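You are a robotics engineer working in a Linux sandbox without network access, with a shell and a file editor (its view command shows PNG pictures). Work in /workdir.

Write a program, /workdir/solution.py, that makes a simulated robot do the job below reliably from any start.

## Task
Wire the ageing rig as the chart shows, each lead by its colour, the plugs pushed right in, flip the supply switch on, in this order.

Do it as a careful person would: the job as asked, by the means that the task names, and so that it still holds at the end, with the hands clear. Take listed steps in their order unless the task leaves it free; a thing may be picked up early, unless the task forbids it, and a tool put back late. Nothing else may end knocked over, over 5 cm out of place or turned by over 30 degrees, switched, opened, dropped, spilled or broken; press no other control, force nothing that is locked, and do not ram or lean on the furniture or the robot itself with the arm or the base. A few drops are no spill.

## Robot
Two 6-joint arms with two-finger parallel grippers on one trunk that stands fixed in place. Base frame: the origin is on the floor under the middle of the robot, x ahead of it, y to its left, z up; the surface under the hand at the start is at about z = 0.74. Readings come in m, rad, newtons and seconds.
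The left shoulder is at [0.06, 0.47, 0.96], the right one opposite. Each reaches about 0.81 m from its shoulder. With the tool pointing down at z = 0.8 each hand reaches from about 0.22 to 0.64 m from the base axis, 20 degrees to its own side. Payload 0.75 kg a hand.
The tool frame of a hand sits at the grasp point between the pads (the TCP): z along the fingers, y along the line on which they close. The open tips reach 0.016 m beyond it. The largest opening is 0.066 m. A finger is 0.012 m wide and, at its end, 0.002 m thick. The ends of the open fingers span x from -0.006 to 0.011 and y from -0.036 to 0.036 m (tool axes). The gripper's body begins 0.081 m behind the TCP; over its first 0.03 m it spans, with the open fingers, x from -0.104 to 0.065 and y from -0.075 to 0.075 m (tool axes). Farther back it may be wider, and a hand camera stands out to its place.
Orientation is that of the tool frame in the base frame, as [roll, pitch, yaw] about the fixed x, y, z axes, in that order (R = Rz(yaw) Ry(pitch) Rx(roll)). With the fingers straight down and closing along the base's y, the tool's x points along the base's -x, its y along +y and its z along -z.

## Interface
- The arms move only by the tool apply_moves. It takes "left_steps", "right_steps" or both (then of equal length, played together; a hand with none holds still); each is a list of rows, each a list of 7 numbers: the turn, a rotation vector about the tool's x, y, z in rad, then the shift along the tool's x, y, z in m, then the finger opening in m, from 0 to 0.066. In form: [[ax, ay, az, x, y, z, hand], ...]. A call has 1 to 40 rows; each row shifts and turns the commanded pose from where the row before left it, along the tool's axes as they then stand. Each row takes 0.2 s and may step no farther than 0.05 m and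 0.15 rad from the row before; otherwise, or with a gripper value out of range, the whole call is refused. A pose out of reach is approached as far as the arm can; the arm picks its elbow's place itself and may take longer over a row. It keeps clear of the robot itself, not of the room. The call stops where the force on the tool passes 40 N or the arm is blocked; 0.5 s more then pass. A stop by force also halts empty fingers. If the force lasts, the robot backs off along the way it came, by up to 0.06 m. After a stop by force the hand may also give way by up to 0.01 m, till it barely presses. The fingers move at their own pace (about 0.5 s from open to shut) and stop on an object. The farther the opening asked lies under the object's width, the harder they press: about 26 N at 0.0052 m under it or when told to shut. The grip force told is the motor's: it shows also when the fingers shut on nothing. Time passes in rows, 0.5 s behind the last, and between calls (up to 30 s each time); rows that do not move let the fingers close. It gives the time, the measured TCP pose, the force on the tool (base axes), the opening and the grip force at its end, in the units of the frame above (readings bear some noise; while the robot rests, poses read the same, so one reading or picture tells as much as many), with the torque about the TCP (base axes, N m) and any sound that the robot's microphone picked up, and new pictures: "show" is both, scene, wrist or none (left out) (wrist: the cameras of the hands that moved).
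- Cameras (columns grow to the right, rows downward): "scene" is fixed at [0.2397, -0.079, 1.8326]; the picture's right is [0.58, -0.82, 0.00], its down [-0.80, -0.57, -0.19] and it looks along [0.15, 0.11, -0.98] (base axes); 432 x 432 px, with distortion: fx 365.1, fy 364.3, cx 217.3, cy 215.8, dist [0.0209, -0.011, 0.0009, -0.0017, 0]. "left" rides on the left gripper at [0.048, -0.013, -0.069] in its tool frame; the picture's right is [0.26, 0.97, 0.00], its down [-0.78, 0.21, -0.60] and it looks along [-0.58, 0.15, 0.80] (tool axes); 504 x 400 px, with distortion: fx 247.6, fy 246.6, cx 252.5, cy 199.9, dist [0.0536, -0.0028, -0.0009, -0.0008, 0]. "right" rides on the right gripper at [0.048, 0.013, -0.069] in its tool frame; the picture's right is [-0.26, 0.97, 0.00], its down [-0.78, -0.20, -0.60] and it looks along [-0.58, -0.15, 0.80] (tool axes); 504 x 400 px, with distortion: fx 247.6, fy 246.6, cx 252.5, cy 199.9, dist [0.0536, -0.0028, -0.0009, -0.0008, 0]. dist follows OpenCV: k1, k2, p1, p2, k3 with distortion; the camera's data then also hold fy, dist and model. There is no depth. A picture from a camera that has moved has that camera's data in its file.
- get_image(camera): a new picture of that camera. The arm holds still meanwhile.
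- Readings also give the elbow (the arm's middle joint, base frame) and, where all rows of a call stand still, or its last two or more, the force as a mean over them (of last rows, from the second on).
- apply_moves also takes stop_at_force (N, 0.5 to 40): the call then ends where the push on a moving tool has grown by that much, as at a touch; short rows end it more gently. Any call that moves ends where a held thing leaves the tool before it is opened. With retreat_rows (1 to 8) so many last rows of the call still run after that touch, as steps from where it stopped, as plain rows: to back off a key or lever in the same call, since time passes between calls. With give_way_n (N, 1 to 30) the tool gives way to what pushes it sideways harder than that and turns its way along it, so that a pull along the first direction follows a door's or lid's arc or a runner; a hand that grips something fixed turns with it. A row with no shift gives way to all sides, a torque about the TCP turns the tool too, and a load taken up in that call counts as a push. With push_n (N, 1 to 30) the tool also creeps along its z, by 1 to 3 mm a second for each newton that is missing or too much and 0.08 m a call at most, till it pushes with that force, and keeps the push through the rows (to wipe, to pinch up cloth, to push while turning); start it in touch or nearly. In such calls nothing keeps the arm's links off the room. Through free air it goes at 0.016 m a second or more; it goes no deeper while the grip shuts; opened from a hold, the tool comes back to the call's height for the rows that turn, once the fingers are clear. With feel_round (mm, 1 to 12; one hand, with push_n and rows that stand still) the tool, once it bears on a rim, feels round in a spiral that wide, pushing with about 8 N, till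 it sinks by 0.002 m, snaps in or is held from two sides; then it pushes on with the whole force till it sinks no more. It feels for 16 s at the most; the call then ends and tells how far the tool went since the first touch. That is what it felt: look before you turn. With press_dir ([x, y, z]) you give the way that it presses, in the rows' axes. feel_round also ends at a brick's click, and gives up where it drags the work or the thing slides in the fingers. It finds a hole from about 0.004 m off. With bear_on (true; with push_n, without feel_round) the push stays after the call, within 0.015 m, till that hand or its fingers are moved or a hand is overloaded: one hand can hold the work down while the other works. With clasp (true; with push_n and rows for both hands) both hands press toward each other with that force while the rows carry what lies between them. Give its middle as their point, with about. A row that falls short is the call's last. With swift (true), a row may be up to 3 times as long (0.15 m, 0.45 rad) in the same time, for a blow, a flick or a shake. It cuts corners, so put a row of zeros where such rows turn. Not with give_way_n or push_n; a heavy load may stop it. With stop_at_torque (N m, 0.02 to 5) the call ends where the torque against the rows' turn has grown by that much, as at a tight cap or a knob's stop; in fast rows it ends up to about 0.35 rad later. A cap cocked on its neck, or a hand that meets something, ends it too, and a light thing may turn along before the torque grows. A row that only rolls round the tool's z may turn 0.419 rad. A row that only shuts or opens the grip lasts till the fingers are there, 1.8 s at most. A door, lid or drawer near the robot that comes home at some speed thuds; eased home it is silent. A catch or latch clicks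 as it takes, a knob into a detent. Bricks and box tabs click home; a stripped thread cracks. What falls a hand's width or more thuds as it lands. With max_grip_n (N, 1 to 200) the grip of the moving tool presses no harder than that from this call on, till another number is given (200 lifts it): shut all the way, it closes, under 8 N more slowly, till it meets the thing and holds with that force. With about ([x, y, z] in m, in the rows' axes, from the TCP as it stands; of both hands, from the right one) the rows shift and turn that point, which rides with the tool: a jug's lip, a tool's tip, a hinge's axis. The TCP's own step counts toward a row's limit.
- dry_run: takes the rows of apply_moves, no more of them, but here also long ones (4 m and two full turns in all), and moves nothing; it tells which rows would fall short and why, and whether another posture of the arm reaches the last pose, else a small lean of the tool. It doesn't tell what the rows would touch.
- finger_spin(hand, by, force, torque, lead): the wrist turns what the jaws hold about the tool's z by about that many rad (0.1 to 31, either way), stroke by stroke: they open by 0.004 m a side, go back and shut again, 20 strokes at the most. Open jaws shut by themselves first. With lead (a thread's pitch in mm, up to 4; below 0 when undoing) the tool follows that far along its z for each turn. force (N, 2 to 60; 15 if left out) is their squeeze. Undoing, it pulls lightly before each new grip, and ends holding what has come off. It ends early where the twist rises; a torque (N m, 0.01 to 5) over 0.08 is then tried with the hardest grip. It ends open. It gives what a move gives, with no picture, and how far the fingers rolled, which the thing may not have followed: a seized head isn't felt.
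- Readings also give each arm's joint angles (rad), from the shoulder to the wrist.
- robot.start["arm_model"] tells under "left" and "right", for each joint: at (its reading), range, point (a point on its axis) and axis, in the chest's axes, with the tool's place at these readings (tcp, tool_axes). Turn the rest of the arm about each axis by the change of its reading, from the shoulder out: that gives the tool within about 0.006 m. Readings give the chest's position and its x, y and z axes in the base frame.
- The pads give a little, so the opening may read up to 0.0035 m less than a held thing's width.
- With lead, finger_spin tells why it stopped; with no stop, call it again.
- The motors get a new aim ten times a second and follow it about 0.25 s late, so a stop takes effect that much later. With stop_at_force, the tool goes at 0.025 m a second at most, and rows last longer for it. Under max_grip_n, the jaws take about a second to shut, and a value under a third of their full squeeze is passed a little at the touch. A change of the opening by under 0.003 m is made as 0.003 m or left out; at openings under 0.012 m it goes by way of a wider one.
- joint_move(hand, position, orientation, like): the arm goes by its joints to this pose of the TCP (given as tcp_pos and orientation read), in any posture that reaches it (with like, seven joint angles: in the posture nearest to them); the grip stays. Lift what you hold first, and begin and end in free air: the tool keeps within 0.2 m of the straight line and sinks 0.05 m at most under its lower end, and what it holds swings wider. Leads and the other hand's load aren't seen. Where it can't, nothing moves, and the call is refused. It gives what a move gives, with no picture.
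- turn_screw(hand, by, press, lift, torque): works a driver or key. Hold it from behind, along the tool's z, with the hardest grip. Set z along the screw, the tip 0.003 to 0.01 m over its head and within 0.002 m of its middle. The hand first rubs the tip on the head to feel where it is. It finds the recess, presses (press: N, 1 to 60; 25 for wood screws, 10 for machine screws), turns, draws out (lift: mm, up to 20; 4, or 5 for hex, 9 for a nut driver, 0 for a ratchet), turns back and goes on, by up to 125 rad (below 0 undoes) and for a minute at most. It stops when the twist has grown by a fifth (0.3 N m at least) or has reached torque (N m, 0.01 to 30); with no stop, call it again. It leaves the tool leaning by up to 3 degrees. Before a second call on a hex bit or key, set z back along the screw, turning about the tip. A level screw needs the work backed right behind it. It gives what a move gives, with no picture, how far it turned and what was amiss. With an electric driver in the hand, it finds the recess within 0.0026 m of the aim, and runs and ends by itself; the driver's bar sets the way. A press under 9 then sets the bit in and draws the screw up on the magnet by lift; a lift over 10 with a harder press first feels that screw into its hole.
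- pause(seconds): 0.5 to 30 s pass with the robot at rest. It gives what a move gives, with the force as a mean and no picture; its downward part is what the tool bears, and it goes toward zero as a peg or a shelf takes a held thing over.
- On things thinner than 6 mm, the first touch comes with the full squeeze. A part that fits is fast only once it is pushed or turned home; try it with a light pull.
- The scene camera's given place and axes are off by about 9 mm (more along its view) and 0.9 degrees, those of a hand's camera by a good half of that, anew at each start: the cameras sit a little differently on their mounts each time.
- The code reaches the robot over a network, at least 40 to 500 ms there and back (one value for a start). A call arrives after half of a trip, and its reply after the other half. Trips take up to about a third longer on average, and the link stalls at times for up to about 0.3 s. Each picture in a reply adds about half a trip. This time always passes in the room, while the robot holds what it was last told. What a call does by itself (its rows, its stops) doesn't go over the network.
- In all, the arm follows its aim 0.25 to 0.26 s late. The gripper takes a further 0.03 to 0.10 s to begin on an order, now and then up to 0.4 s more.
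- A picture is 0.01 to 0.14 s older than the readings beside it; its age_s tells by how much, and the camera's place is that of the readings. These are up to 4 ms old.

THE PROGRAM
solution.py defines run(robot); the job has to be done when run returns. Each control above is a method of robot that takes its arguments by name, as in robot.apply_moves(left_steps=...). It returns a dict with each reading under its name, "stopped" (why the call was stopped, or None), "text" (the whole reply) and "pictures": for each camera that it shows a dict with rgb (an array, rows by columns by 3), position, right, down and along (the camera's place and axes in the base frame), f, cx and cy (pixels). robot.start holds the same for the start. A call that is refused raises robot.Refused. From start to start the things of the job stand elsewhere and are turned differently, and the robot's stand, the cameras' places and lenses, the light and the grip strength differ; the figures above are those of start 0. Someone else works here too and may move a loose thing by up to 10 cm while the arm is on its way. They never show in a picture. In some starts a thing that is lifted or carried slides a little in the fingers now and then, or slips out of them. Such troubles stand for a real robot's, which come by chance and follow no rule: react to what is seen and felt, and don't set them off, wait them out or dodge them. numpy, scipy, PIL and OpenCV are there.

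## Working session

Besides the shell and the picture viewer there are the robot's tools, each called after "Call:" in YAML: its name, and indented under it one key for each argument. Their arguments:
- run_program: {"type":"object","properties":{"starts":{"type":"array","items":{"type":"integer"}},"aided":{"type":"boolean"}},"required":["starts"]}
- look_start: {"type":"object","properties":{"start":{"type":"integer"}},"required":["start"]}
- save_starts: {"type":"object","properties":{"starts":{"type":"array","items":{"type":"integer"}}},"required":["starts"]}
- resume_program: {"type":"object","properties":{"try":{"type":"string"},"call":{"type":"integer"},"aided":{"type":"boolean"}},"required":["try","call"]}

Start 0 reads:
clock: 0.0
left_tcp_pos: [0.3063, 0.1762, 1.1174]
left_orientation: [3.131, -0.011, 3.139]
left_ft_force: [0.2, -0.5, 0.8]
left_ft_torque: [0.05, 0.07, 0.0]
left_gripper_width: 0.066
left_gripper_force: 0.0
left_joint angles: [0.871, 0.115, 0.0, 1.236, 0.002, 1.806, 0.867]
left_elbow: [0.1204, 0.3981, 1.2508]
right_tcp_pos: [0.3408, -0.0911, 1.0421]
right_orientation: [-3.13, -0.009, -3.138]
right_ft_force: [-0.7, -1.1, -0.3]
right_ft_torque: [0.02, 0.02, 0.01]
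right_gripper_width: 0.066
right_gripper_force: 0.0
right_joint angles: [0.934, 0.419, 0.0, 1.044, 0.0, 1.695, 0.929]
right_elbow: [0.1649, -0.3279, 1.21]
chest position: [-0.0, -0.0001, 0.9599]
chest axes: [[1.0, 0.0, 0.0], [0.0, 1.0, 0.0], [0.0, 0.0, 1.0]]
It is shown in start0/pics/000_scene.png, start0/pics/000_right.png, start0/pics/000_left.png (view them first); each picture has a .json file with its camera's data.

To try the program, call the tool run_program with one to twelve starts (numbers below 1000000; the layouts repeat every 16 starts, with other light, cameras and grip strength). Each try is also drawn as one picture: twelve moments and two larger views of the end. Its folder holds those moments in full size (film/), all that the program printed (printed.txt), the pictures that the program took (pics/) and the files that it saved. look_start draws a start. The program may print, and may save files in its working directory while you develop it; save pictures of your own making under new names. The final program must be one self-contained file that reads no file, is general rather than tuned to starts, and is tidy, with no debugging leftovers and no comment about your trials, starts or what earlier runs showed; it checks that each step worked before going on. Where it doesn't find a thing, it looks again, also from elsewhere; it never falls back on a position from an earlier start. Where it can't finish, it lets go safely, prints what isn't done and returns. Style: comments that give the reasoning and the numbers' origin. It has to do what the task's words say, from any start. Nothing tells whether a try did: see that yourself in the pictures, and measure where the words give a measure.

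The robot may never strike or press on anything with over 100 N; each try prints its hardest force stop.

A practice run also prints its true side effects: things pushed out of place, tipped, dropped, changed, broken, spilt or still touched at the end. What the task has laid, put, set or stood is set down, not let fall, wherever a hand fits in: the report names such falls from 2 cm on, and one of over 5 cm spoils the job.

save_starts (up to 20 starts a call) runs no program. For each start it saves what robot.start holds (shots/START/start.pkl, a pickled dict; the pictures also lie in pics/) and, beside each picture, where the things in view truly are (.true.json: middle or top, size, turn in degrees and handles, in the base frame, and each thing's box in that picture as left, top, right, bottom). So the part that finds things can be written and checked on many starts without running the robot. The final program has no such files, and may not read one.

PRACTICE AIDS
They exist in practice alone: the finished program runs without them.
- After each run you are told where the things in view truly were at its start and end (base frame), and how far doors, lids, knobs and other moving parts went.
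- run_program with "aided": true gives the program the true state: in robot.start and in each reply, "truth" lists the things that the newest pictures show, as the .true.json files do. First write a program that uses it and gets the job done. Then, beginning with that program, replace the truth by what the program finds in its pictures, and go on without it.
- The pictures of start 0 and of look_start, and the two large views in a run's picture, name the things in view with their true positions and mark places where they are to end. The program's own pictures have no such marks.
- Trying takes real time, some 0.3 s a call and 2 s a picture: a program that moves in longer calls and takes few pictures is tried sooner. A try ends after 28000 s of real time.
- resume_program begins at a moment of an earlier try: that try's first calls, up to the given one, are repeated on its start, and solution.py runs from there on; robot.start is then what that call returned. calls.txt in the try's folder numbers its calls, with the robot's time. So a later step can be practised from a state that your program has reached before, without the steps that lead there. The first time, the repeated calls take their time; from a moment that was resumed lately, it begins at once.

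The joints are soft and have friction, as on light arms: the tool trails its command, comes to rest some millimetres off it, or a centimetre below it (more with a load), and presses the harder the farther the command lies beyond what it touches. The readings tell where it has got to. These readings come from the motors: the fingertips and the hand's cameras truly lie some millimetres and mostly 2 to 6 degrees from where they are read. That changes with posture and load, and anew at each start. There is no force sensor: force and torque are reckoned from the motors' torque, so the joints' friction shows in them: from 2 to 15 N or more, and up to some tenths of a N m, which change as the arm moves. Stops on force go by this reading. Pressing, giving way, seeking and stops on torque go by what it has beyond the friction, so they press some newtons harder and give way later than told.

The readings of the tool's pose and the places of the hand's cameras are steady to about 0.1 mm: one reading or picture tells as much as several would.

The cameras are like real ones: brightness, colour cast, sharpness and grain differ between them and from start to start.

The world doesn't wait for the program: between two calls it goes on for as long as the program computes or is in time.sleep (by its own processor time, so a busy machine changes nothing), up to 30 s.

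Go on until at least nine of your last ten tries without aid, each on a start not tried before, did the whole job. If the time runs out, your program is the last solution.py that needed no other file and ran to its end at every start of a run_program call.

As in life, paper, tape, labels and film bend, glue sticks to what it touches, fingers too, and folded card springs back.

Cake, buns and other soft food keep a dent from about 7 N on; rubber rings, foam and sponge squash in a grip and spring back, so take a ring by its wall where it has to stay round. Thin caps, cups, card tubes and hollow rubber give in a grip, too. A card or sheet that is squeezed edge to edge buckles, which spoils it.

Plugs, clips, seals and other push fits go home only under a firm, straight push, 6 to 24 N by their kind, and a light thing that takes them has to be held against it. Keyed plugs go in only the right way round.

```bash
cd /workdir; ls -laR . | head -60; nproc; free -g; python3 -c "import cv2, numpy, scipy; print(cv2.__version__, numpy.__version__, scipy.__version__)"
```

```text
.:
total 16
drwxr-xr-x  4 agent agent 4096 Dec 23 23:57 .
drwxr-xr-x 22 root  root  4096 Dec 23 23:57 ..
drwxr-xr-x  2 agent agent 4096 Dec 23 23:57 pics
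drwxr-xr-x  3 agent agent 4096 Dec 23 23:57 start0

./pics:
total 8
drwxr-xr-x 2 agent agent 4096 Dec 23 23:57 .
drwxr-xr-x 4 agent agent 4096 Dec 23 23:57 ..

./start0:
total 12
drwxr-xr-x 3 agent agent 4096 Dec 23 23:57 .
drwxr-xr-x 4 agent agent 4096 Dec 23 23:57 ..
drwxr-xr-x 2 agent agent 4096 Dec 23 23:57 pics

./start0/pics:
total 944
drwxr-xr-x 2 agent agent   4096 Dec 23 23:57 .
drwxr-xr-x 3 agent agent   4096 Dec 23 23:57 ..
-rw-r--r-- 1 agent agent    277 Jan  1  1970 000_left.json
-rw-r--r-- 1 agent agent 332276 Jan  1  1970 000_left.png
-rw-r--r-- 1 agent agent    281 Jan  1  1970 000_right.json
-rw-r--r-- 1 agent agent 318474 Jan  1  1970 000_right.png
-rw-r--r-- 1 agent agent    276 Jan  1  1970 000_scene.json
-rw-r--r-- 1 agent agent 288869 Jan  1  1970 000_scene.png
2
               total        used        free      shared  buff/cache   available
Mem:               3           0           3           0           0           3
Swap:              0           0           0
4.12.0 2.3.5 1.16.1
```

View /workdir/start0/pics/000_scene.png

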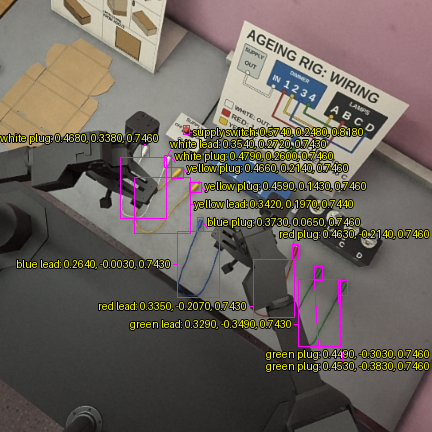

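View /workdir/start0/pics/000_right.png

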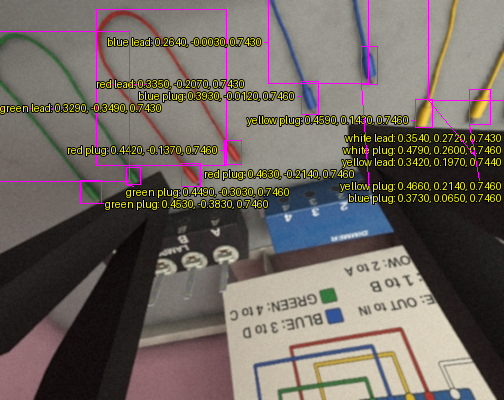

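View /workdir/start0/pics/000_left.png

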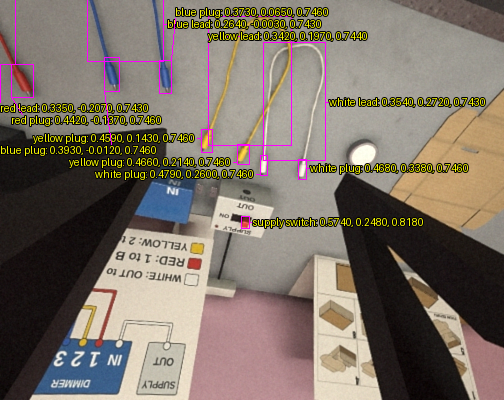

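Call:
save_starts:
  starts: [0,1,2,3,4,5,6,7,8,9,10,11,12,13,14,15,16,17,18,19]

```text
shots/0: start.pkl, pics/000_scene.true.json, pics/000_right.true.json, pics/000_left.true.json
shots/1: start.pkl, pics/000_scene.true.json, pics/000_right.true.json, pics/000_left.true.json
shots/2: start.pkl, pics/000_scene.true.json, pics/000_right.true.json, pics/000_left.true.json
shots/3: start.pkl, pics/000_scene.true.json, pics/000_right.true.json, pics/000_left.true.json
shots/4: start.pkl, pics/000_scene.true.json, pics/000_right.true.json, pics/000_left.true.json
shots/5: start.pkl, pics/000_scene.true.json, pics/000_right.true.json, pics/000_left.true.json
shots/6: start.pkl, pics/000_scene.true.json, pics/000_right.true.json, pics/000_left.true.json
shots/7: start.pkl, pics/000_scene.true.json, pics/000_right.true.json, pics/000_left.true.json
shots/8: start.pkl, pics/000_scene.true.json, pics/000_right.true.json, pics/000_left.true.json
shots/9: start.pkl, pics/000_scene.true.json, pics/000_right.true.json, pics/000_left.true.json
shots/10: start.pkl, pics/000_scene.true.json, pics/000_right.true.json, pics/000_left.true.json
shots/11: start.pkl, pics/000_scene.true.json, pics/000_right.true.json, pics/000_left.true.json
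shots/12: start.pkl, pics/000_scene.true.json, pics/000_right.true.json, pics/000_left.true.json
shots/13: start.pkl, pics/000_scene.true.json, pics/000_right.true.json, pics/000_left.true.json
shots/14: start.pkl, pics/000_scene.true.json, pics/000_right.true.json, pics/000_left.true.json
shots/15: start.pkl, pics/000_scene.true.json, pics/000_right.true.json, pics/000_left.true.json
shots/16: start.pkl, pics/000_scene.true.json, pics/000_right.true.json, pics/000_left.true.json
shots/17: start.pkl, pics/000_scene.true.json, pics/000_right.true.json, pics/000_left.true.json
shots/18: start.pkl, pics/000_scene.true.json, pics/000_right.true.json, pics/000_left.true.json
shots/19: start.pkl, pics/000_scene.true.json, pics/000_right.true.json, pics/000_left.true.json
```

```bash
cd /workdir; cat start0/pics/*.json; ls -R shots | head -30; cat shots/0/pics/*scene.true.json
```

```text
{"position": [0.2597, 0.1619, 1.1868], "right": [-0.252, 0.9676, 0.0132], "down": [0.7827, 0.1957, 0.5908], "along": [0.5691, 0.1593, -0.8067], "f": 247.6, "cx": 252.5, "cy": 199.9, "fy": 246.6, "dist": [0.0536, -0.0028, -0.0009, -0.0008, 0], "model": "radial", "age_s": 0.025}{"position": [0.2938, -0.0778, 1.1111], "right": [0.2528, 0.9675, -0.0135], "down": [0.7814, -0.1959, 0.5925], "along": [0.5705, -0.1604, -0.8055], "f": 247.6, "cx": 252.5, "cy": 199.9, "fy": 246.6, "dist": [0.0536, -0.0028, -0.0009, -0.0008, 0], "model": "radial", "age_s": 0.047}{"position": [0.2397, -0.079, 1.8326], "right": [0.5786, -0.8156, 0.0], "down": [-0.8013, -0.5685, -0.1865], "along": [0.1521, 0.1079, -0.9825], "f": 365.1, "cx": 217.3, "cy": 215.8, "fy": 364.3, "dist": [0.0209, -0.011, 0.0009, -0.0017, 0], "model": "radial", "age_s": 0.068}shots:
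0
1
10
11
12
13
14
15
16
17
18
19
2
3
4
5
6
7
8
9

shots/0:
pics
start.pkl

shots/0/pics:
000_left.json
000_left.png
000_left.true.json
{"time_s": 0.0, "things": [{"name": "white lead", "centre": [0.354, 0.272, 0.743], "corners": [[0.459, 0.255, 0.746], [0.447, 0.333, 0.746], [0.275, 0.283, 0.742], [0.29, 0.226, 0.742]], "top_z": 0.746, "box": [120, 157, 166, 218]}, {"name": "white plug", "centre": [0.468, 0.338, 0.746], "size": [0.013, 0.013, 0.046], "yaw": -78.0, "tilt": 90, "foot_top_z": [0.74, 0.753], "box": [141, 145, 149, 157]}, {"name": "white plug", "centre": [0.479, 0.26, 0.746], "size": [0.013, 0.013, 0.046], "yaw": -77.0, "tilt": 90, "foot_top_z": [0.74, 0.753], "box": [164, 155, 171, 167]}, {"name": "red lead", "centre": [0.335, -0.207, 0.743], "corners": [[0.443, -0.219, 0.746], [0.422, -0.142, 0.746], [0.256, -0.199, 0.742], [0.268, -0.25, 0.742]], "top_z": 0.746, "box": [253, 259, 294, 317]}, {"name": "red plug", "centre": [0.442, -0.137, 0.746], "size": [0.013, 0.013, 0.046], "yaw": -75.0, "tilt": 90, "foot_top_z": [0.74, 0.753]}, {"name": "red plug", "centre": [0.463, -0.214, 0.746], "size": [0.013, 0.013, 0.046], "yaw": -75.0, "tilt": 90, "foot_top_z": [0.74, 0.753], "box": [292, 244, 298, 259]}, {"name": "yellow lead", "centre": [0.342, 0.197, 0.744], "corners": [[0.446, 0.217, 0.746], [0.274, 0.232, 0.745], [0.269, 0.174, 0.742], [0.438, 0.146, 0.746]], "top_z": 0.747, "box": [134, 177, 190, 233]}, {"name": "yellow plug", "centre": [0.466, 0.214, 0.746], "size": [0.013, 0.013, 0.046], "yaw": -101.0, "tilt": 90, "foot_top_z": [0.739, 0.754], "box": [171, 167, 183, 178]}, {"name": "yellow plug", "centre": [0.459, 0.143, 0.746], "size": [0.013, 0.013, 0.046], "yaw": -99.0, "tilt": 90, "foot_top_z": [0.74, 0.753], "box": [189, 182, 201, 192]}, {"name": "blue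 lead", "centre": [0.264, -0.003, 0.743], "corners": [[0.373, -0.018, 0.746], [0.353, 0.06, 0.746], [0.185, 0.007, 0.742], [0.2, -0.049, 0.742]], "top_z": 0.746, "box": [177, 231, 219, 297]}, {"name": "blue plug", "centre": [0.373, 0.065, 0.746], "size": [0.013, 0.013, 0.046], "yaw": -76.0, "tilt": 90, "foot_top_z": [0.74, 0.753], "box": [197, 217, 203, 231]}, {"name": "blue plug", "centre": [0.393, -0.012, 0.746], "size": [0.013, 0.013, 0.046], "yaw": -76.0, "tilt": 90, "foot_top_z": [0.74, 0.753]}, {"name": "green lead", "centre": [0.329, -0.349, 0.743], "corners": [[0.432, -0.384, 0.746], [0.428, -0.304, 0.746], [0.254, -0.324, 0.742], [0.26, -0.385, 0.742]], "top_z": 0.746, "box": [298, 279, 340, 346]}, {"name": "green plug", "centre": [0.449, -0.303, 0.746], "size": [0.013, 0.013, 0.046], "yaw": -87.0, "tilt": 90, "foot_top_z": [0.74, 0.753], "box": [314, 266, 322, 280]}, {"name": "green plug", "centre": [0.453, -0.383, 0.746], "size": [0.013, 0.013, 0.046], "yaw": -87.0, "tilt": 90, "foot_top_z": [0.74, 0.753], "box": [338, 280, 347, 295]}, {"name": "supply switch", "centre": [0.574, 0.248, 0.818], "handles": [[0.574, 0.248, 0.819]], "moves": "slides", "axis": [0.0, -1.0, 0.0], "now": 0.0, "shut_open": [0.0, 0.016], "box": [183, 125, 189, 134]}]}
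```

```bash
cd /workdir; mkdir -p v; cat > mont.py <<'E'
import sys,cv2,numpy as np
def mont(files,out,cols=2,scale=1.0,rot=False):
    ims=[cv2.imread(f) if isinstance(f,str) else f for f in files]
    ims=[cv2.resize(i,None,fx=scale,fy=scale,interpolation=cv2.INTER_CUBIC) for i in ims]
    if rot: ims=[i[::-1,::-1] for i in ims]
    h=max(i.shape[0] for i in ims);w=max(i.shape[1] for i in ims)
    rows=(len(ims)+cols-1)//cols
    M=np.zeros((rows*h,cols*w,3),np.uint8)
    for k,i in enumerate(ims): M[k//cols*h:k//cols*h+i.shape[0],k%cols*w:k%cols*w+i.shape[1]]=i
    cv2.imwrite(out,M)
if __name__=='__main__':
    mont(sys.argv[4:],sys.argv[1],int(sys.argv[2]),abs(float(sys.argv[3])),float(sys.argv[3])<0)
E
python3 mont.py v/a.png 2 2 shots/{0,1,2,3}/pics/000_scene.png
python3 mont.py v/b.png 2 -1.8 shots/{0,1}/pics/000_{left,right}.png
python3 -c "
import pickle
s=pickle.load(open('shots/0/start.pkl','rb'))
for k,v in s.items():
    if k!='pictures': print(k,':',v)
for k,v in s['pictures'].items(): print(k,{a:b for a,b in v.items() if a!='rgb'})
"
```

```text
stopped : None
text : clock: 0.0
left_tcp_pos: [0.3063, 0.1762, 1.1174]
left_orientation: [3.131, -0.011, 3.139]
left_ft_force: [0.2, -0.5, 0.8]
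left_ft_torque: [0.05, 0.07, 0.0]
left_gripper_width: 0.066
left_gripper_force: 0.0
left_joint angles: [0.871, 0.115, 0.0, 1.236, 0.002, 1.806, 0.867]
left_elbow: [0.1204, 0.3981, 1.2508]
right_tcp_pos: [0.3408, -0.0911, 1.0421]
right_orientation: [-3.13, -0.009, -3.138]
right_ft_force: [-0.7, -1.1, -0.3]
right_ft_torque: [0.02, 0.02, 0.01]
right_gripper_width: 0.066
right_gripper_force: 0.0
right_joint angles: [0.934, 0.419, 0.0, 1.044, 0.0, 1.695, 0.929]
right_elbow: [0.1649, -0.3279, 1.21]
chest position: [-0.0, -0.0001, 0.9599]
chest axes: [[1.0, 0.0, 0.0], [0.0, 1.0, 0.0], [0.0, 0.0, 1.0]]
clock : 0.0
left_tcp_pos : [0.3063, 0.1762, 1.1174]
left_orientation : [3.131, -0.011, 3.139]
left_ft_force : [0.2, -0.5, 0.8]
left_ft_torque : [0.05, 0.07, 0.0]
left_gripper_width : 0.066
left_gripper_force : 0.0
left_joint angles : [0.871, 0.115, 0.0, 1.236, 0.002, 1.806, 0.867]
left_elbow : [0.1204, 0.3981, 1.2508]
right_tcp_pos : [0.3408, -0.0911, 1.0421]
right_orientation : [-3.13, -0.009, -3.138]
right_ft_force : [-0.7, -1.1, -0.3]
right_ft_torque : [0.02, 0.02, 0.01]
right_gripper_width : 0.066
right_gripper_force : 0.0
right_joint angles : [0.934, 0.419, 0.0, 1.044, 0.0, 1.695, 0.929]
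right_elbow : [0.1649, -0.3279, 1.21]
chest position : [-0.0, -0.0001, 0.9599]
chest axes : [[1.0, 0.0, 0.0], [0.0, 1.0, 0.0], [0.0, 0.0, 1.0]]
arm_model : {'left': {'at': [0.87162, 0.11467, 0.0, 1.23482, 0.00244, 1.80711, 0.86813], 'range': [[-3.05433, 3.05433], [-1.81514, 1.22173], [0.0, 0.0], [0.03491, 3.10669], [-3.05433, 3.05433], [-1.8326, 2.19911], [-3.05433, 3.05433]], 'point': [[0.06, 0.47, -0.048], [0.06, 0.47, 0.0], [0.06, 0.47, 0.0], [0.1202, 0.3984, 0.2912], [0.2458, 0.2491, 0.3351], [0.3086, 0.1744, 0.357], [0.3074, 0.1755, 0.2523]], 'axis': [[0.0, 0.0, -1.0], [0.7653, 0.6436, 0.0], [0.0, 0.0, 0.0], [0.7653, 0.6436, 0.0], [-0.628, 0.7467, -0.2194], [0.7657, 0.6432, -0.0024], [0.0117, -0.0101, 0.9999]], 'slides': [False, False, False, False, False, False, False], 'tcp': [0.3063, 0.1764, 0.1573], 'tool_axes': [[-0.9999, 0.0031, 0.0109], [0.0032, 0.9999, 0.01], [-0.0109, 0.0101, -0.9999]]}, 'right': {'at': [0.9334, 0.4194, 0.0, 1.04406, 0.00035, 1.69437, 0.92886], 'range': [[-3.05433, 3.05433], [-1.81514, 1.22173], [0.0, 0.0], [0.03491, 3.10669], [-3.05433, 3.05433], [-1.8326, 2.19911], [-3.05433, 3.05433]], 'point': [[0.06, -0.47, -0.0481], [0.06, -0.47, 0.0], [0.06, -0.47, 0.0], [0.1651, -0.3281, 0.2498], [0.2834, -0.1683, 0.2712], [0.3426, -0.0884, 0.2819], [0.3415, -0.0898, 0.1772]], 'axis': [[0.0, 0.0, 1.0], [-0.8037, 0.5951, 0.0], [0.0, 0.0, 0.0], [-0.8037, 0.5951, 0.0], [0.5917, 0.799, 0.1072], [-0.8037, 0.5951, 0.0003], [-0.0099, -0.0129, -0.9999]], 'slides': [False, False, False, False, False, False, False], 'tcp': [0.3407, -0.091, 0.0822], 'tool_axes': [[-1.0, -0.0038, 0.0091], [-0.0039, 0.9999, -0.0128], [-0.0091, -0.0129, -0.9999]]}}
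scene {'position': array([ 0.2397, -0.079 ,  1.8326]), 'right': array([ 0.5786, -0.8156,  0.    ]), 'down': array([-0.8013, -0.5685, -0.1865]), 'along': array([ 0.1521,  0.1079, -0.9825]), 'f': 365.1, 'cx': 217.3, 'cy': 215.8, 'fy': 364.3, 'dist': array([ 0.0209, -0.011 ,  0.0009, -0.0017,  0.    ]), 'model': 'radial', 'age_s': 0.068}
right {'position': array([ 0.2938, -0.0778,  1.1111]), 'right': array([ 0.2528,  0.9675, -0.0135]), 'down': array([ 0.7814, -0.1959,  0.5925]), 'along': array([ 0.5705, -0.1604, -0.8055]), 'f': 247.6, 'cx': 252.5, 'cy': 199.9, 'fy': 246.6, 'dist': array([ 0.0536, -0.0028, -0.0009, -0.0008,  0.    ]), 'model': 'radial', 'age_s': 0.047}
left {'position': array([0.2597, 0.1619, 1.1868]), 'right': array([-0.252 ,  0.9676,  0.0132]), 'down': array([0.7827, 0.1957, 0.5908]), 'along': array([ 0.5691,  0.1593, -0.8067]), 'f': 247.6, 'cx': 252.5, 'cy': 199.9, 'fy': 246.6, 'dist': array([ 0.0536, -0.0028, -0.0009, -0.0008,  0.    ]), 'model': 'radial', 'age_s': 0.025}
```

View /workdir/v/a.png

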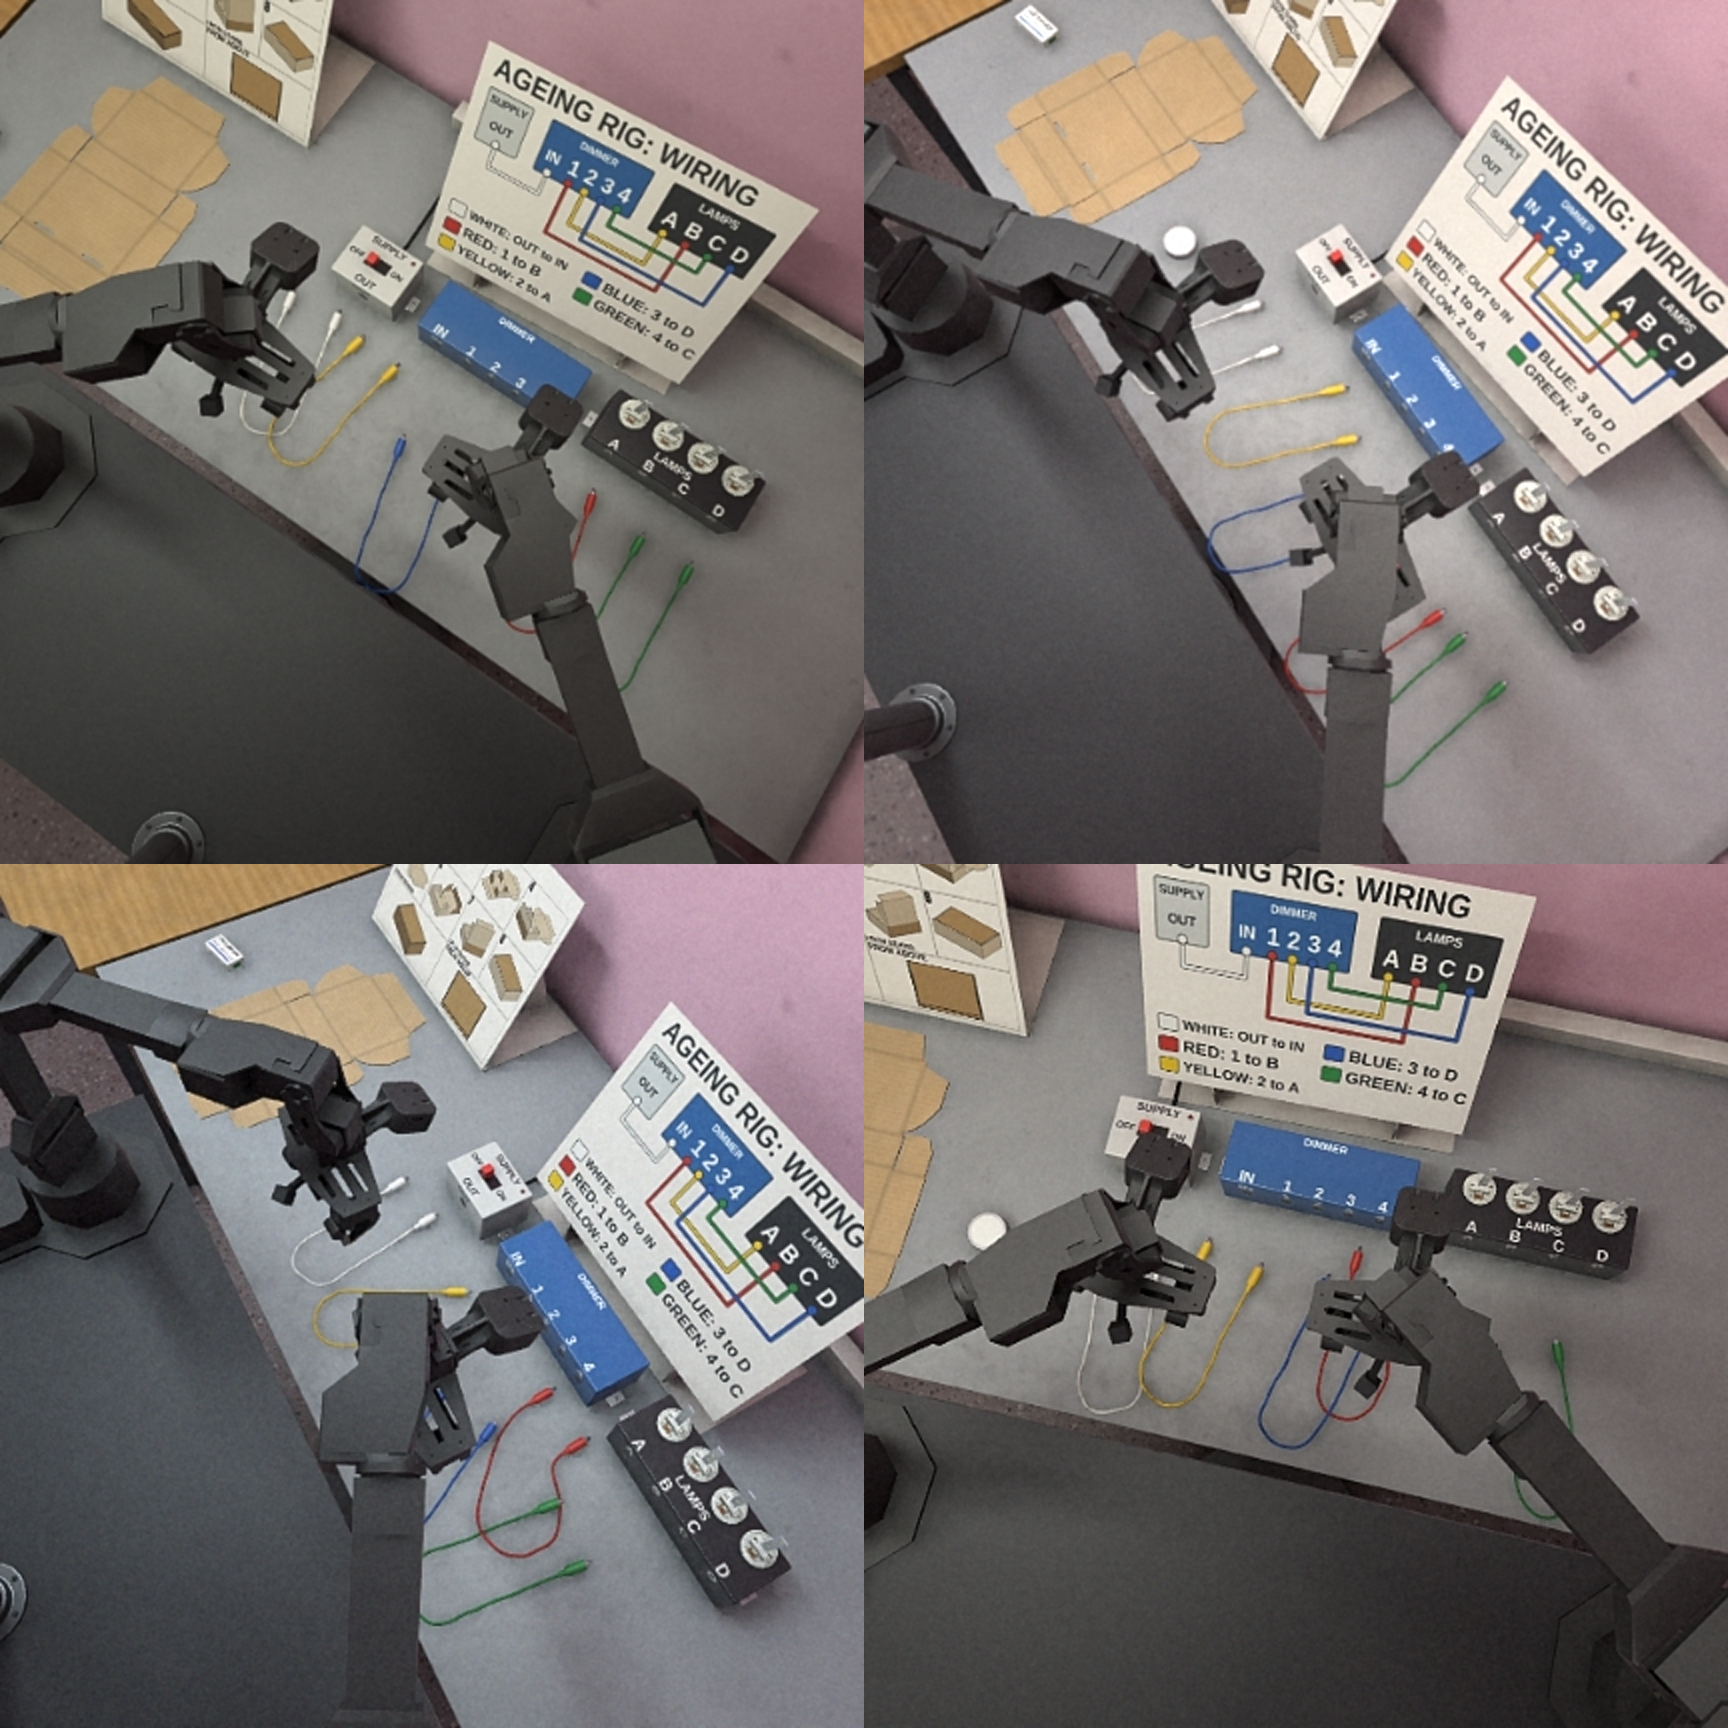

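View /workdir/v/b.png

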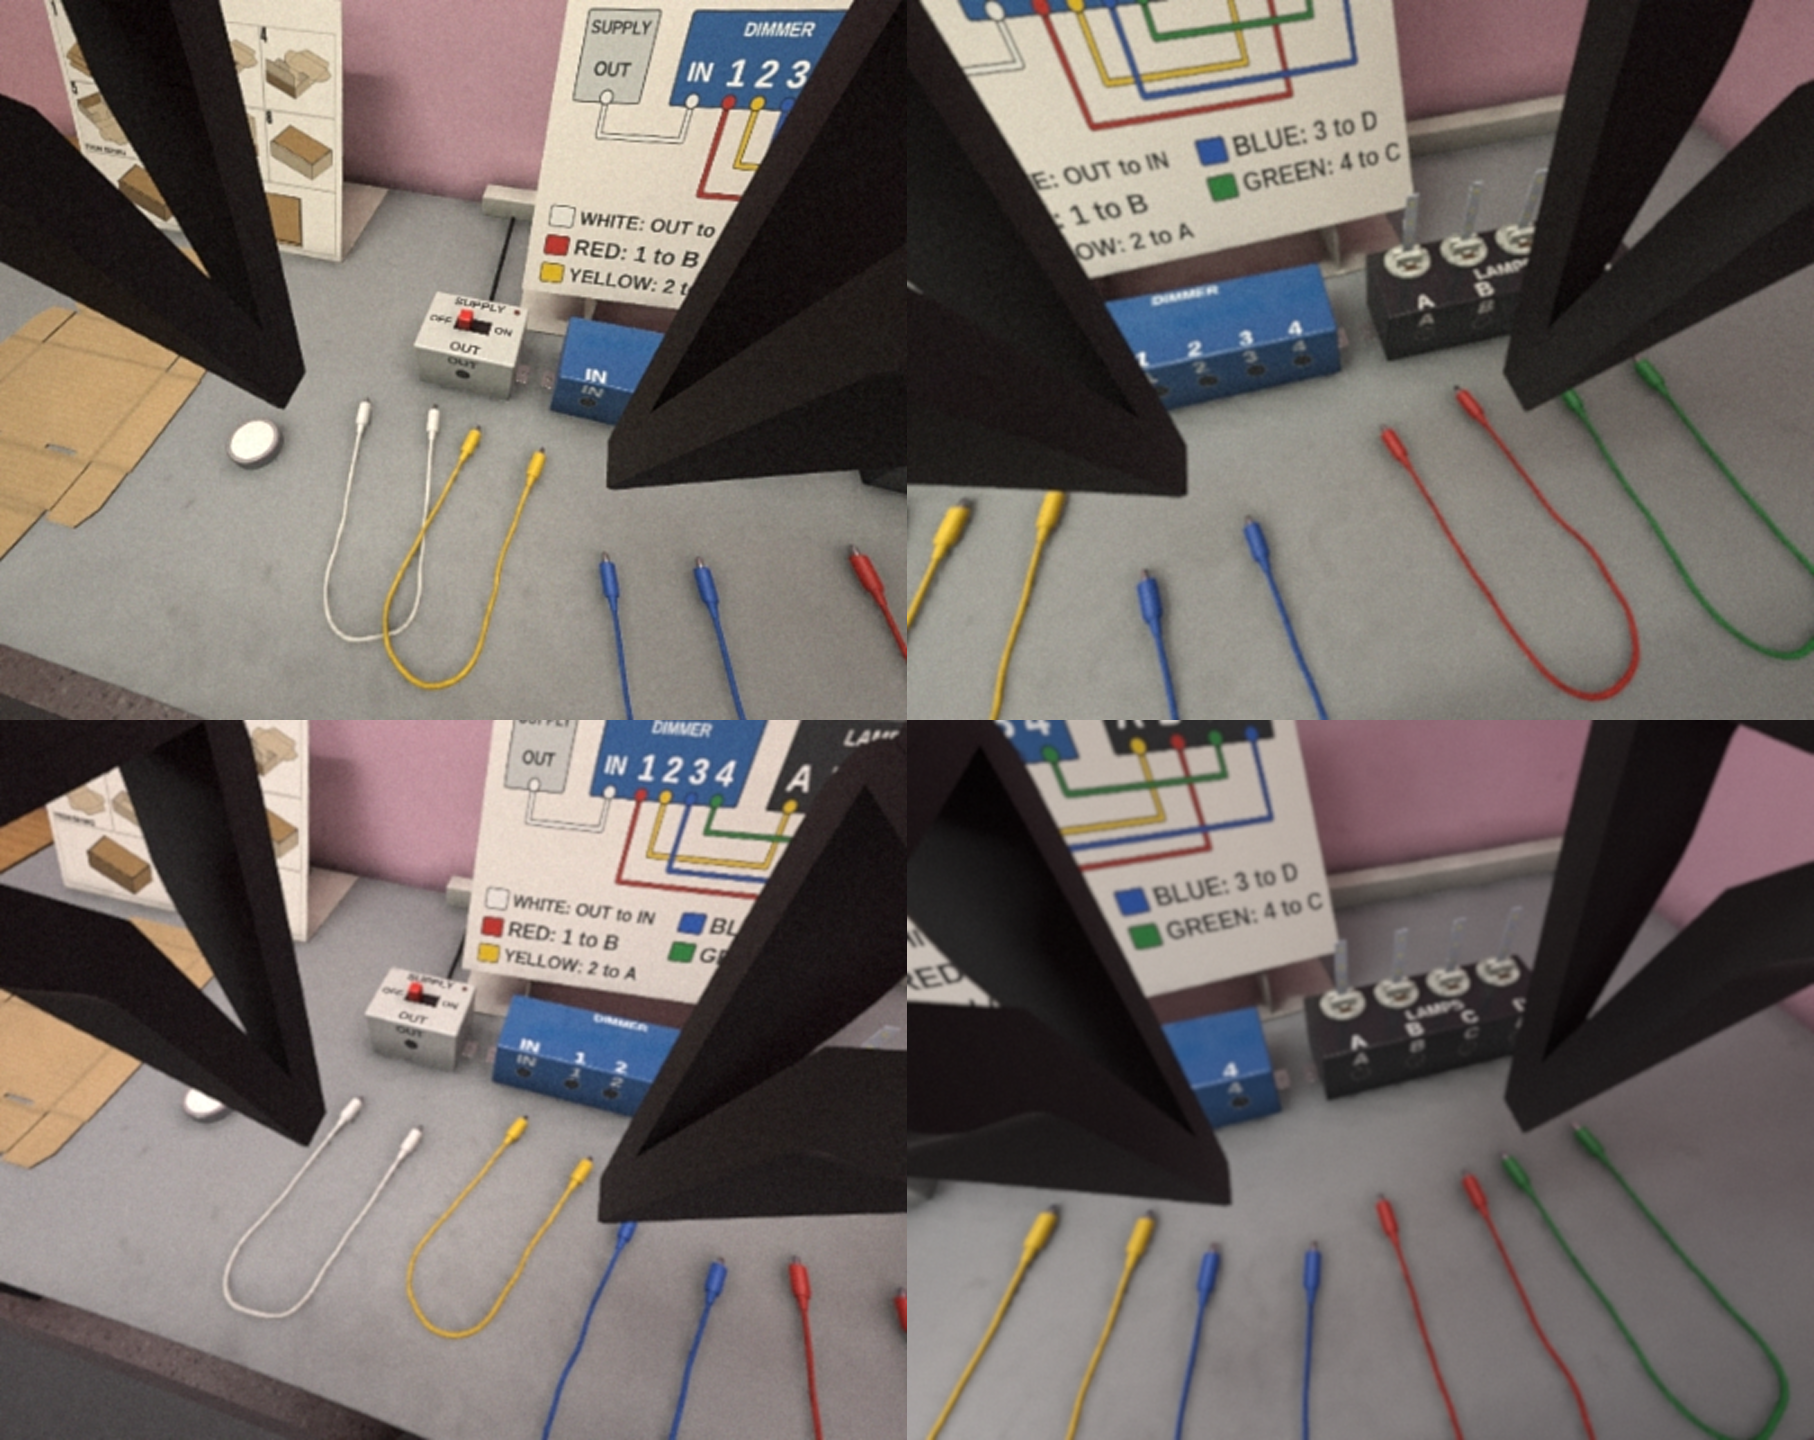

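```bash
cd /workdir; python3 mont.py v/a.png 4 1.1 shots/{4,5,6,7,8,9,10,11,12,13,14,15,16,17,18,19}/pics/000_scene.png
python3 - <<'E'
import json,pickle,numpy as np
for s in range(20):
    T={}
    for c in ['scene','left','right']:
        for t in json.load(open(f'shots/{s}/pics/000_{c}.true.json'))['things']:
            T[(t['name'],tuple(t['centre']))]=t
    st=pickle.load(open(f'shots/{s}/start.pkl','rb'))
    print(s,' '.join(f"{k[0][0]}({k[1][0]:.2f},{k[1][1]:.2f},{t['yaw']+90:.0f})" for k,t in T.items() if 'plug' in k[0]), [(k,t.get('axis')) for k,t in T.items() if 'plug' not in k[0] and 'lead' not in k[0]], st['chest position'], st['pictures']['scene']['position'],st['pictures']['scene']['f'],st['pictures']['left']['f'],st['pictures']['right']['f'])
E
```

```text
0 w(0.47,0.34,12) w(0.48,0.26,13) r(0.44,-0.14,15) r(0.46,-0.21,15) y(0.47,0.21,-11) y(0.46,0.14,-9) b(0.37,0.07,14) b(0.39,-0.01,14) g(0.45,-0.30,3) g(0.45,-0.38,3) [(('supply switch', (0.574, 0.248, 0.818)), [0.0, -1.0, 0.0])] [-0.0, -0.0001, 0.9599] [ 0.2397 -0.079   1.8326] 365.1 247.6 247.6
1 w(0.44,0.28,-12) w(0.42,0.20,-12) r(0.40,-0.17,0) r(0.40,-0.25,0) y(0.47,0.10,-21) y(0.44,0.02,-21) b(0.40,-0.03,-17) b(0.38,-0.10,-17) g(0.40,-0.30,6) g(0.41,-0.38,6) [(('supply switch', (0.574, 0.248, 0.818)), [0.0, -1.0, 0.0])] [-0.0, -0.0001, 0.96] [ 0.2494 -0.1677  1.8092] 366.0 247.6 247.6
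2 w(0.46,0.33,8) w(0.47,0.25,8) r(0.48,-0.07,2) r(0.49,-0.15,2) y(0.46,0.13,-28) y(0.42,0.06,-28) b(0.36,-0.00,25) b(0.39,-0.08,25) g(0.41,-0.20,-8) g(0.40,-0.28,-8) [(('supply switch', (0.574, 0.248, 0.818)), [0.0, -1.0, 0.0])] [0.0001, -0.0, 0.9599] [ 0.2011 -0.2749  1.7473] 378.2 247.6 247.6
3 w(0.41,0.28,9) w(0.42,0.20,6) r(0.48,-0.06,-5) r(0.47,-0.14,-5) y(0.45,0.15,-11) y(0.43,0.07,-15) b(0.43,-0.02,-13) b(0.41,-0.10,-13) g(0.39,-0.27,20) g(0.42,-0.34,20) [(('supply switch', (0.574, 0.248, 0.818)), [0.0, -1.0, 0.0])] [0.0, 0.0001, 0.9599] [ 0.2118 -0.0342  1.8051] 400.9 247.6 247.6
4 w(0.43,0.27,-6) w(0.42,0.19,-6) r(0.41,-0.15,19) r(0.44,-0.22,19) y(0.45,0.09,5) y(0.46,0.01,5) b(0.39,0.01,24) b(0.42,-0.07,24) g(0.41,-0.29,-2) g(0.41,-0.37,-2) [(('supply switch', (0.574, 0.248, 0.818)), [0.0, -1.0, 0.0])] [0.0002, -0.0, 0.96] [ 0.1938 -0.022   1.8333] 444.4 247.6 247.6
5 w(0.47,0.29,-34) w(0.42,0.22,-34) r(0.44,-0.15,26) r(0.47,-0.22,26) y(0.47,0.11,-10) y(0.45,0.03,-10) b(0.46,-0.02,6) b(0.47,-0.10,6) g(0.41,-0.28,20) g(0.44,-0.36,20) [(('supply switch', (0.574, 0.248, 0.818)), [0.0, -1.0, 0.0])] [-0.0, -0.0001, 0.96] [-0.6324  0.9326  1.7983] 571.5 247.6 247.6
6 w(0.49,0.31,-15) w(0.47,0.24,-15) r(0.40,-0.18,-15) r(0.37,-0.25,-15) y(0.40,0.10,6) y(0.41,0.02,6) b(0.41,-0.04,22) b(0.45,-0.11,22) g(0.48,-0.24,-1) g(0.48,-0.32,-1) [(('supply switch', (0.574, 0.248, 0.818)), [0.0, -1.0, 0.0])] [0.0001, -0.0, 0.96] [ 0.2228 -0.3113  1.746 ] 377.0 247.6 247.6
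7 w(0.42,0.16,18) w(0.44,0.07,10) r(0.37,-0.13,19) r(0.39,-0.21,19) y(0.47,0.11,-9) y(0.46,0.03,-2) b(0.47,-0.05,-24) b(0.44,-0.12,-24) g(0.48,-0.26,-28) g(0.44,-0.33,-28) [(('supply switch', (0.574, 0.248, 0.818)), [0.0, -1.0, 0.0])] [0.0001, 0.0001, 0.96] [-0.0709  0.018   2.0933] 571.5 247.6 247.6
8 w(0.41,0.23,24) w(0.45,0.16,24) r(0.42,-0.12,-9) r(0.39,-0.16,12) y(0.45,0.10,-19) y(0.42,0.03,-19) b(0.49,-0.02,-20) b(0.46,-0.10,-22) g(0.39,-0.30,-31) g(0.35,-0.37,-31) [(('supply switch', (0.574, 0.248, 0.818)), [0.0, -1.0, 0.0])] [0.0001, 0.0, 0.96] [ 0.185  -0.1642  1.8205] 370.7 247.6 247.6
9 w(0.42,0.26,-23) w(0.39,0.19,-23) r(0.47,-0.17,11) r(0.48,-0.25,11) y(0.39,0.10,28) y(0.43,0.03,26) b(0.40,-0.04,-15) b(0.38,-0.11,-15) g(0.40,-0.29,28) g(0.44,-0.36,28) [(('supply switch', (0.574, 0.248, 0.818)), [0.0, -1.0, 0.0])] [0.0, -0.0001, 0.96] [ 0.2148 -0.2983  1.7884] 367.1 247.6 247.6
10 w(0.39,0.26,22) w(0.42,0.18,22) r(0.42,-0.16,20) r(0.45,-0.24,20) y(0.41,0.10,24) y(0.43,0.02,22) b(0.40,-0.04,-11) b(0.41,-0.12,-5) g(0.41,-0.33,7) g(0.42,-0.41,7) [(('supply switch', (0.574, 0.248, 0.818)), [0.0, -1.0, 0.0])] [-0.0, 0.0, 0.9599] [ 0.0228 -0.192   2.1484] 557.4 247.6 247.6
11 w(0.41,0.24,-5) w(0.40,0.17,-5) r(0.39,-0.14,-7) r(0.38,-0.21,-9) y(0.42,0.11,10) y(0.44,0.03,10) b(0.46,-0.08,7) b(0.47,-0.16,7) g(0.40,-0.30,24) g(0.43,-0.37,24) [(('supply switch', (0.574, 0.248, 0.818)), [0.0, -1.0, 0.0])] [0.0001, 0.0, 0.9599] [ 0.1898 -0.3554  1.7731] 366.2 247.6 247.6
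12 w(0.46,0.29,14) w(0.48,0.21,14) r(0.47,-0.17,-19) r(0.45,-0.25,-19) y(0.41,0.10,0) y(0.41,0.02,0) b(0.47,0.01,-15) b(0.45,-0.06,-15) g(0.38,-0.32,33) g(0.42,-0.38,33) [(('supply switch', (0.574, 0.248, 0.818)), [0.0, -1.0, 0.0])] [-0.0001, -0.0001, 0.9601] [ 0.198  -0.3284  1.7797] 349.7 247.6 247.6
13 w(0.45,0.15,3) w(0.46,0.07,3) r(0.48,-0.18,4) r(0.49,-0.26,0) y(0.42,0.11,-3) y(0.41,0.03,-6) b(0.45,-0.06,19) b(0.47,-0.13,12) g(0.47,-0.34,21) g(0.49,-0.41,21) [(('supply switch', (0.574, 0.248, 0.818)), [0.0, -1.0, 0.0])] [0.0, -0.0001, 0.9599] [ 0.0133 -0.2267  2.1573] 563.9 247.6 247.6
14 w(0.47,0.23,-23) w(0.43,0.16,-23) r(0.41,-0.15,24) r(0.45,-0.23,24) y(0.47,0.09,-2) b(0.38,0.07,8) b(0.40,-0.01,8) g(0.46,-0.34,16) g(0.48,-0.42,16) [(('supply switch', (0.574, 0.248, 0.818)), [0.0, -1.0, 0.0])] [-0.0, -0.0, 0.9601] [-0.0321 -0.2734  2.1326] 564.6 247.6 247.6
15 w(0.41,0.26,-10) w(0.40,0.18,-10) r(0.47,-0.15,4) r(0.48,-0.21,-1) y(0.41,0.09,25) y(0.45,0.02,25) b(0.39,-0.03,20) b(0.42,-0.10,20) g(0.45,-0.18,10) g(0.46,-0.26,9) [(('supply switch', (0.574, 0.248, 0.818)), [0.0, -1.0, 0.0])] [-0.0, 0.0001, 0.9601] [ 0.0772 -0.1493  2.1253] 530.5 247.6 247.6
16 w(0.47,0.34,12) w(0.48,0.26,13) r(0.44,-0.14,15) r(0.46,-0.21,15) y(0.47,0.21,-11) y(0.46,0.14,-9) b(0.37,0.07,14) b(0.39,-0.01,14) g(0.45,-0.30,3) g(0.45,-0.38,3) [(('supply switch', (0.574, 0.248, 0.818)), [0.0, -1.0, 0.0])] [-0.0001, -0.0, 0.96] [ 0.2056 -0.1112  1.8241] 362.6 247.6 247.6
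17 w(0.44,0.28,-12) w(0.42,0.20,-12) r(0.40,-0.17,0) r(0.40,-0.25,0) y(0.47,0.10,-21) y(0.44,0.02,-21) b(0.40,-0.03,-17) b(0.38,-0.10,-17) g(0.40,-0.30,6) g(0.41,-0.38,6) [(('supply switch', (0.574, 0.248, 0.818)), [0.0, -1.0, 0.0])] [0.0001, -0.0, 0.9598] [-0.1263 -0.0046  1.4868] 214.4 247.6 247.6
18 w(0.46,0.33,8) w(0.47,0.25,8) r(0.48,-0.07,2) r(0.49,-0.15,2) y(0.46,0.13,-28) y(0.42,0.06,-28) b(0.36,-0.00,25) b(0.39,-0.08,25) g(0.41,-0.20,-8) g(0.40,-0.28,-8) [(('supply switch', (0.574, 0.248, 0.818)), [0.0, -1.0, 0.0])] [-0.0001, -0.0001, 0.9599] [ 0.2302 -0.0498  1.7992] 354.3 247.6 247.6
19 w(0.41,0.28,9) w(0.42,0.20,6) r(0.48,-0.06,-5) r(0.47,-0.14,-5) y(0.45,0.15,-11) y(0.43,0.07,-15) b(0.43,-0.02,-13) b(0.41,-0.10,-13) g(0.39,-0.27,20) g(0.42,-0.34,20) [(('supply switch', (0.574, 0.248, 0.818)), [0.0, -1.0, 0.0])] [0.0, -0.0, 0.9599] [0.2011 0.784  1.1464] 377.7 247.6 247.6
```

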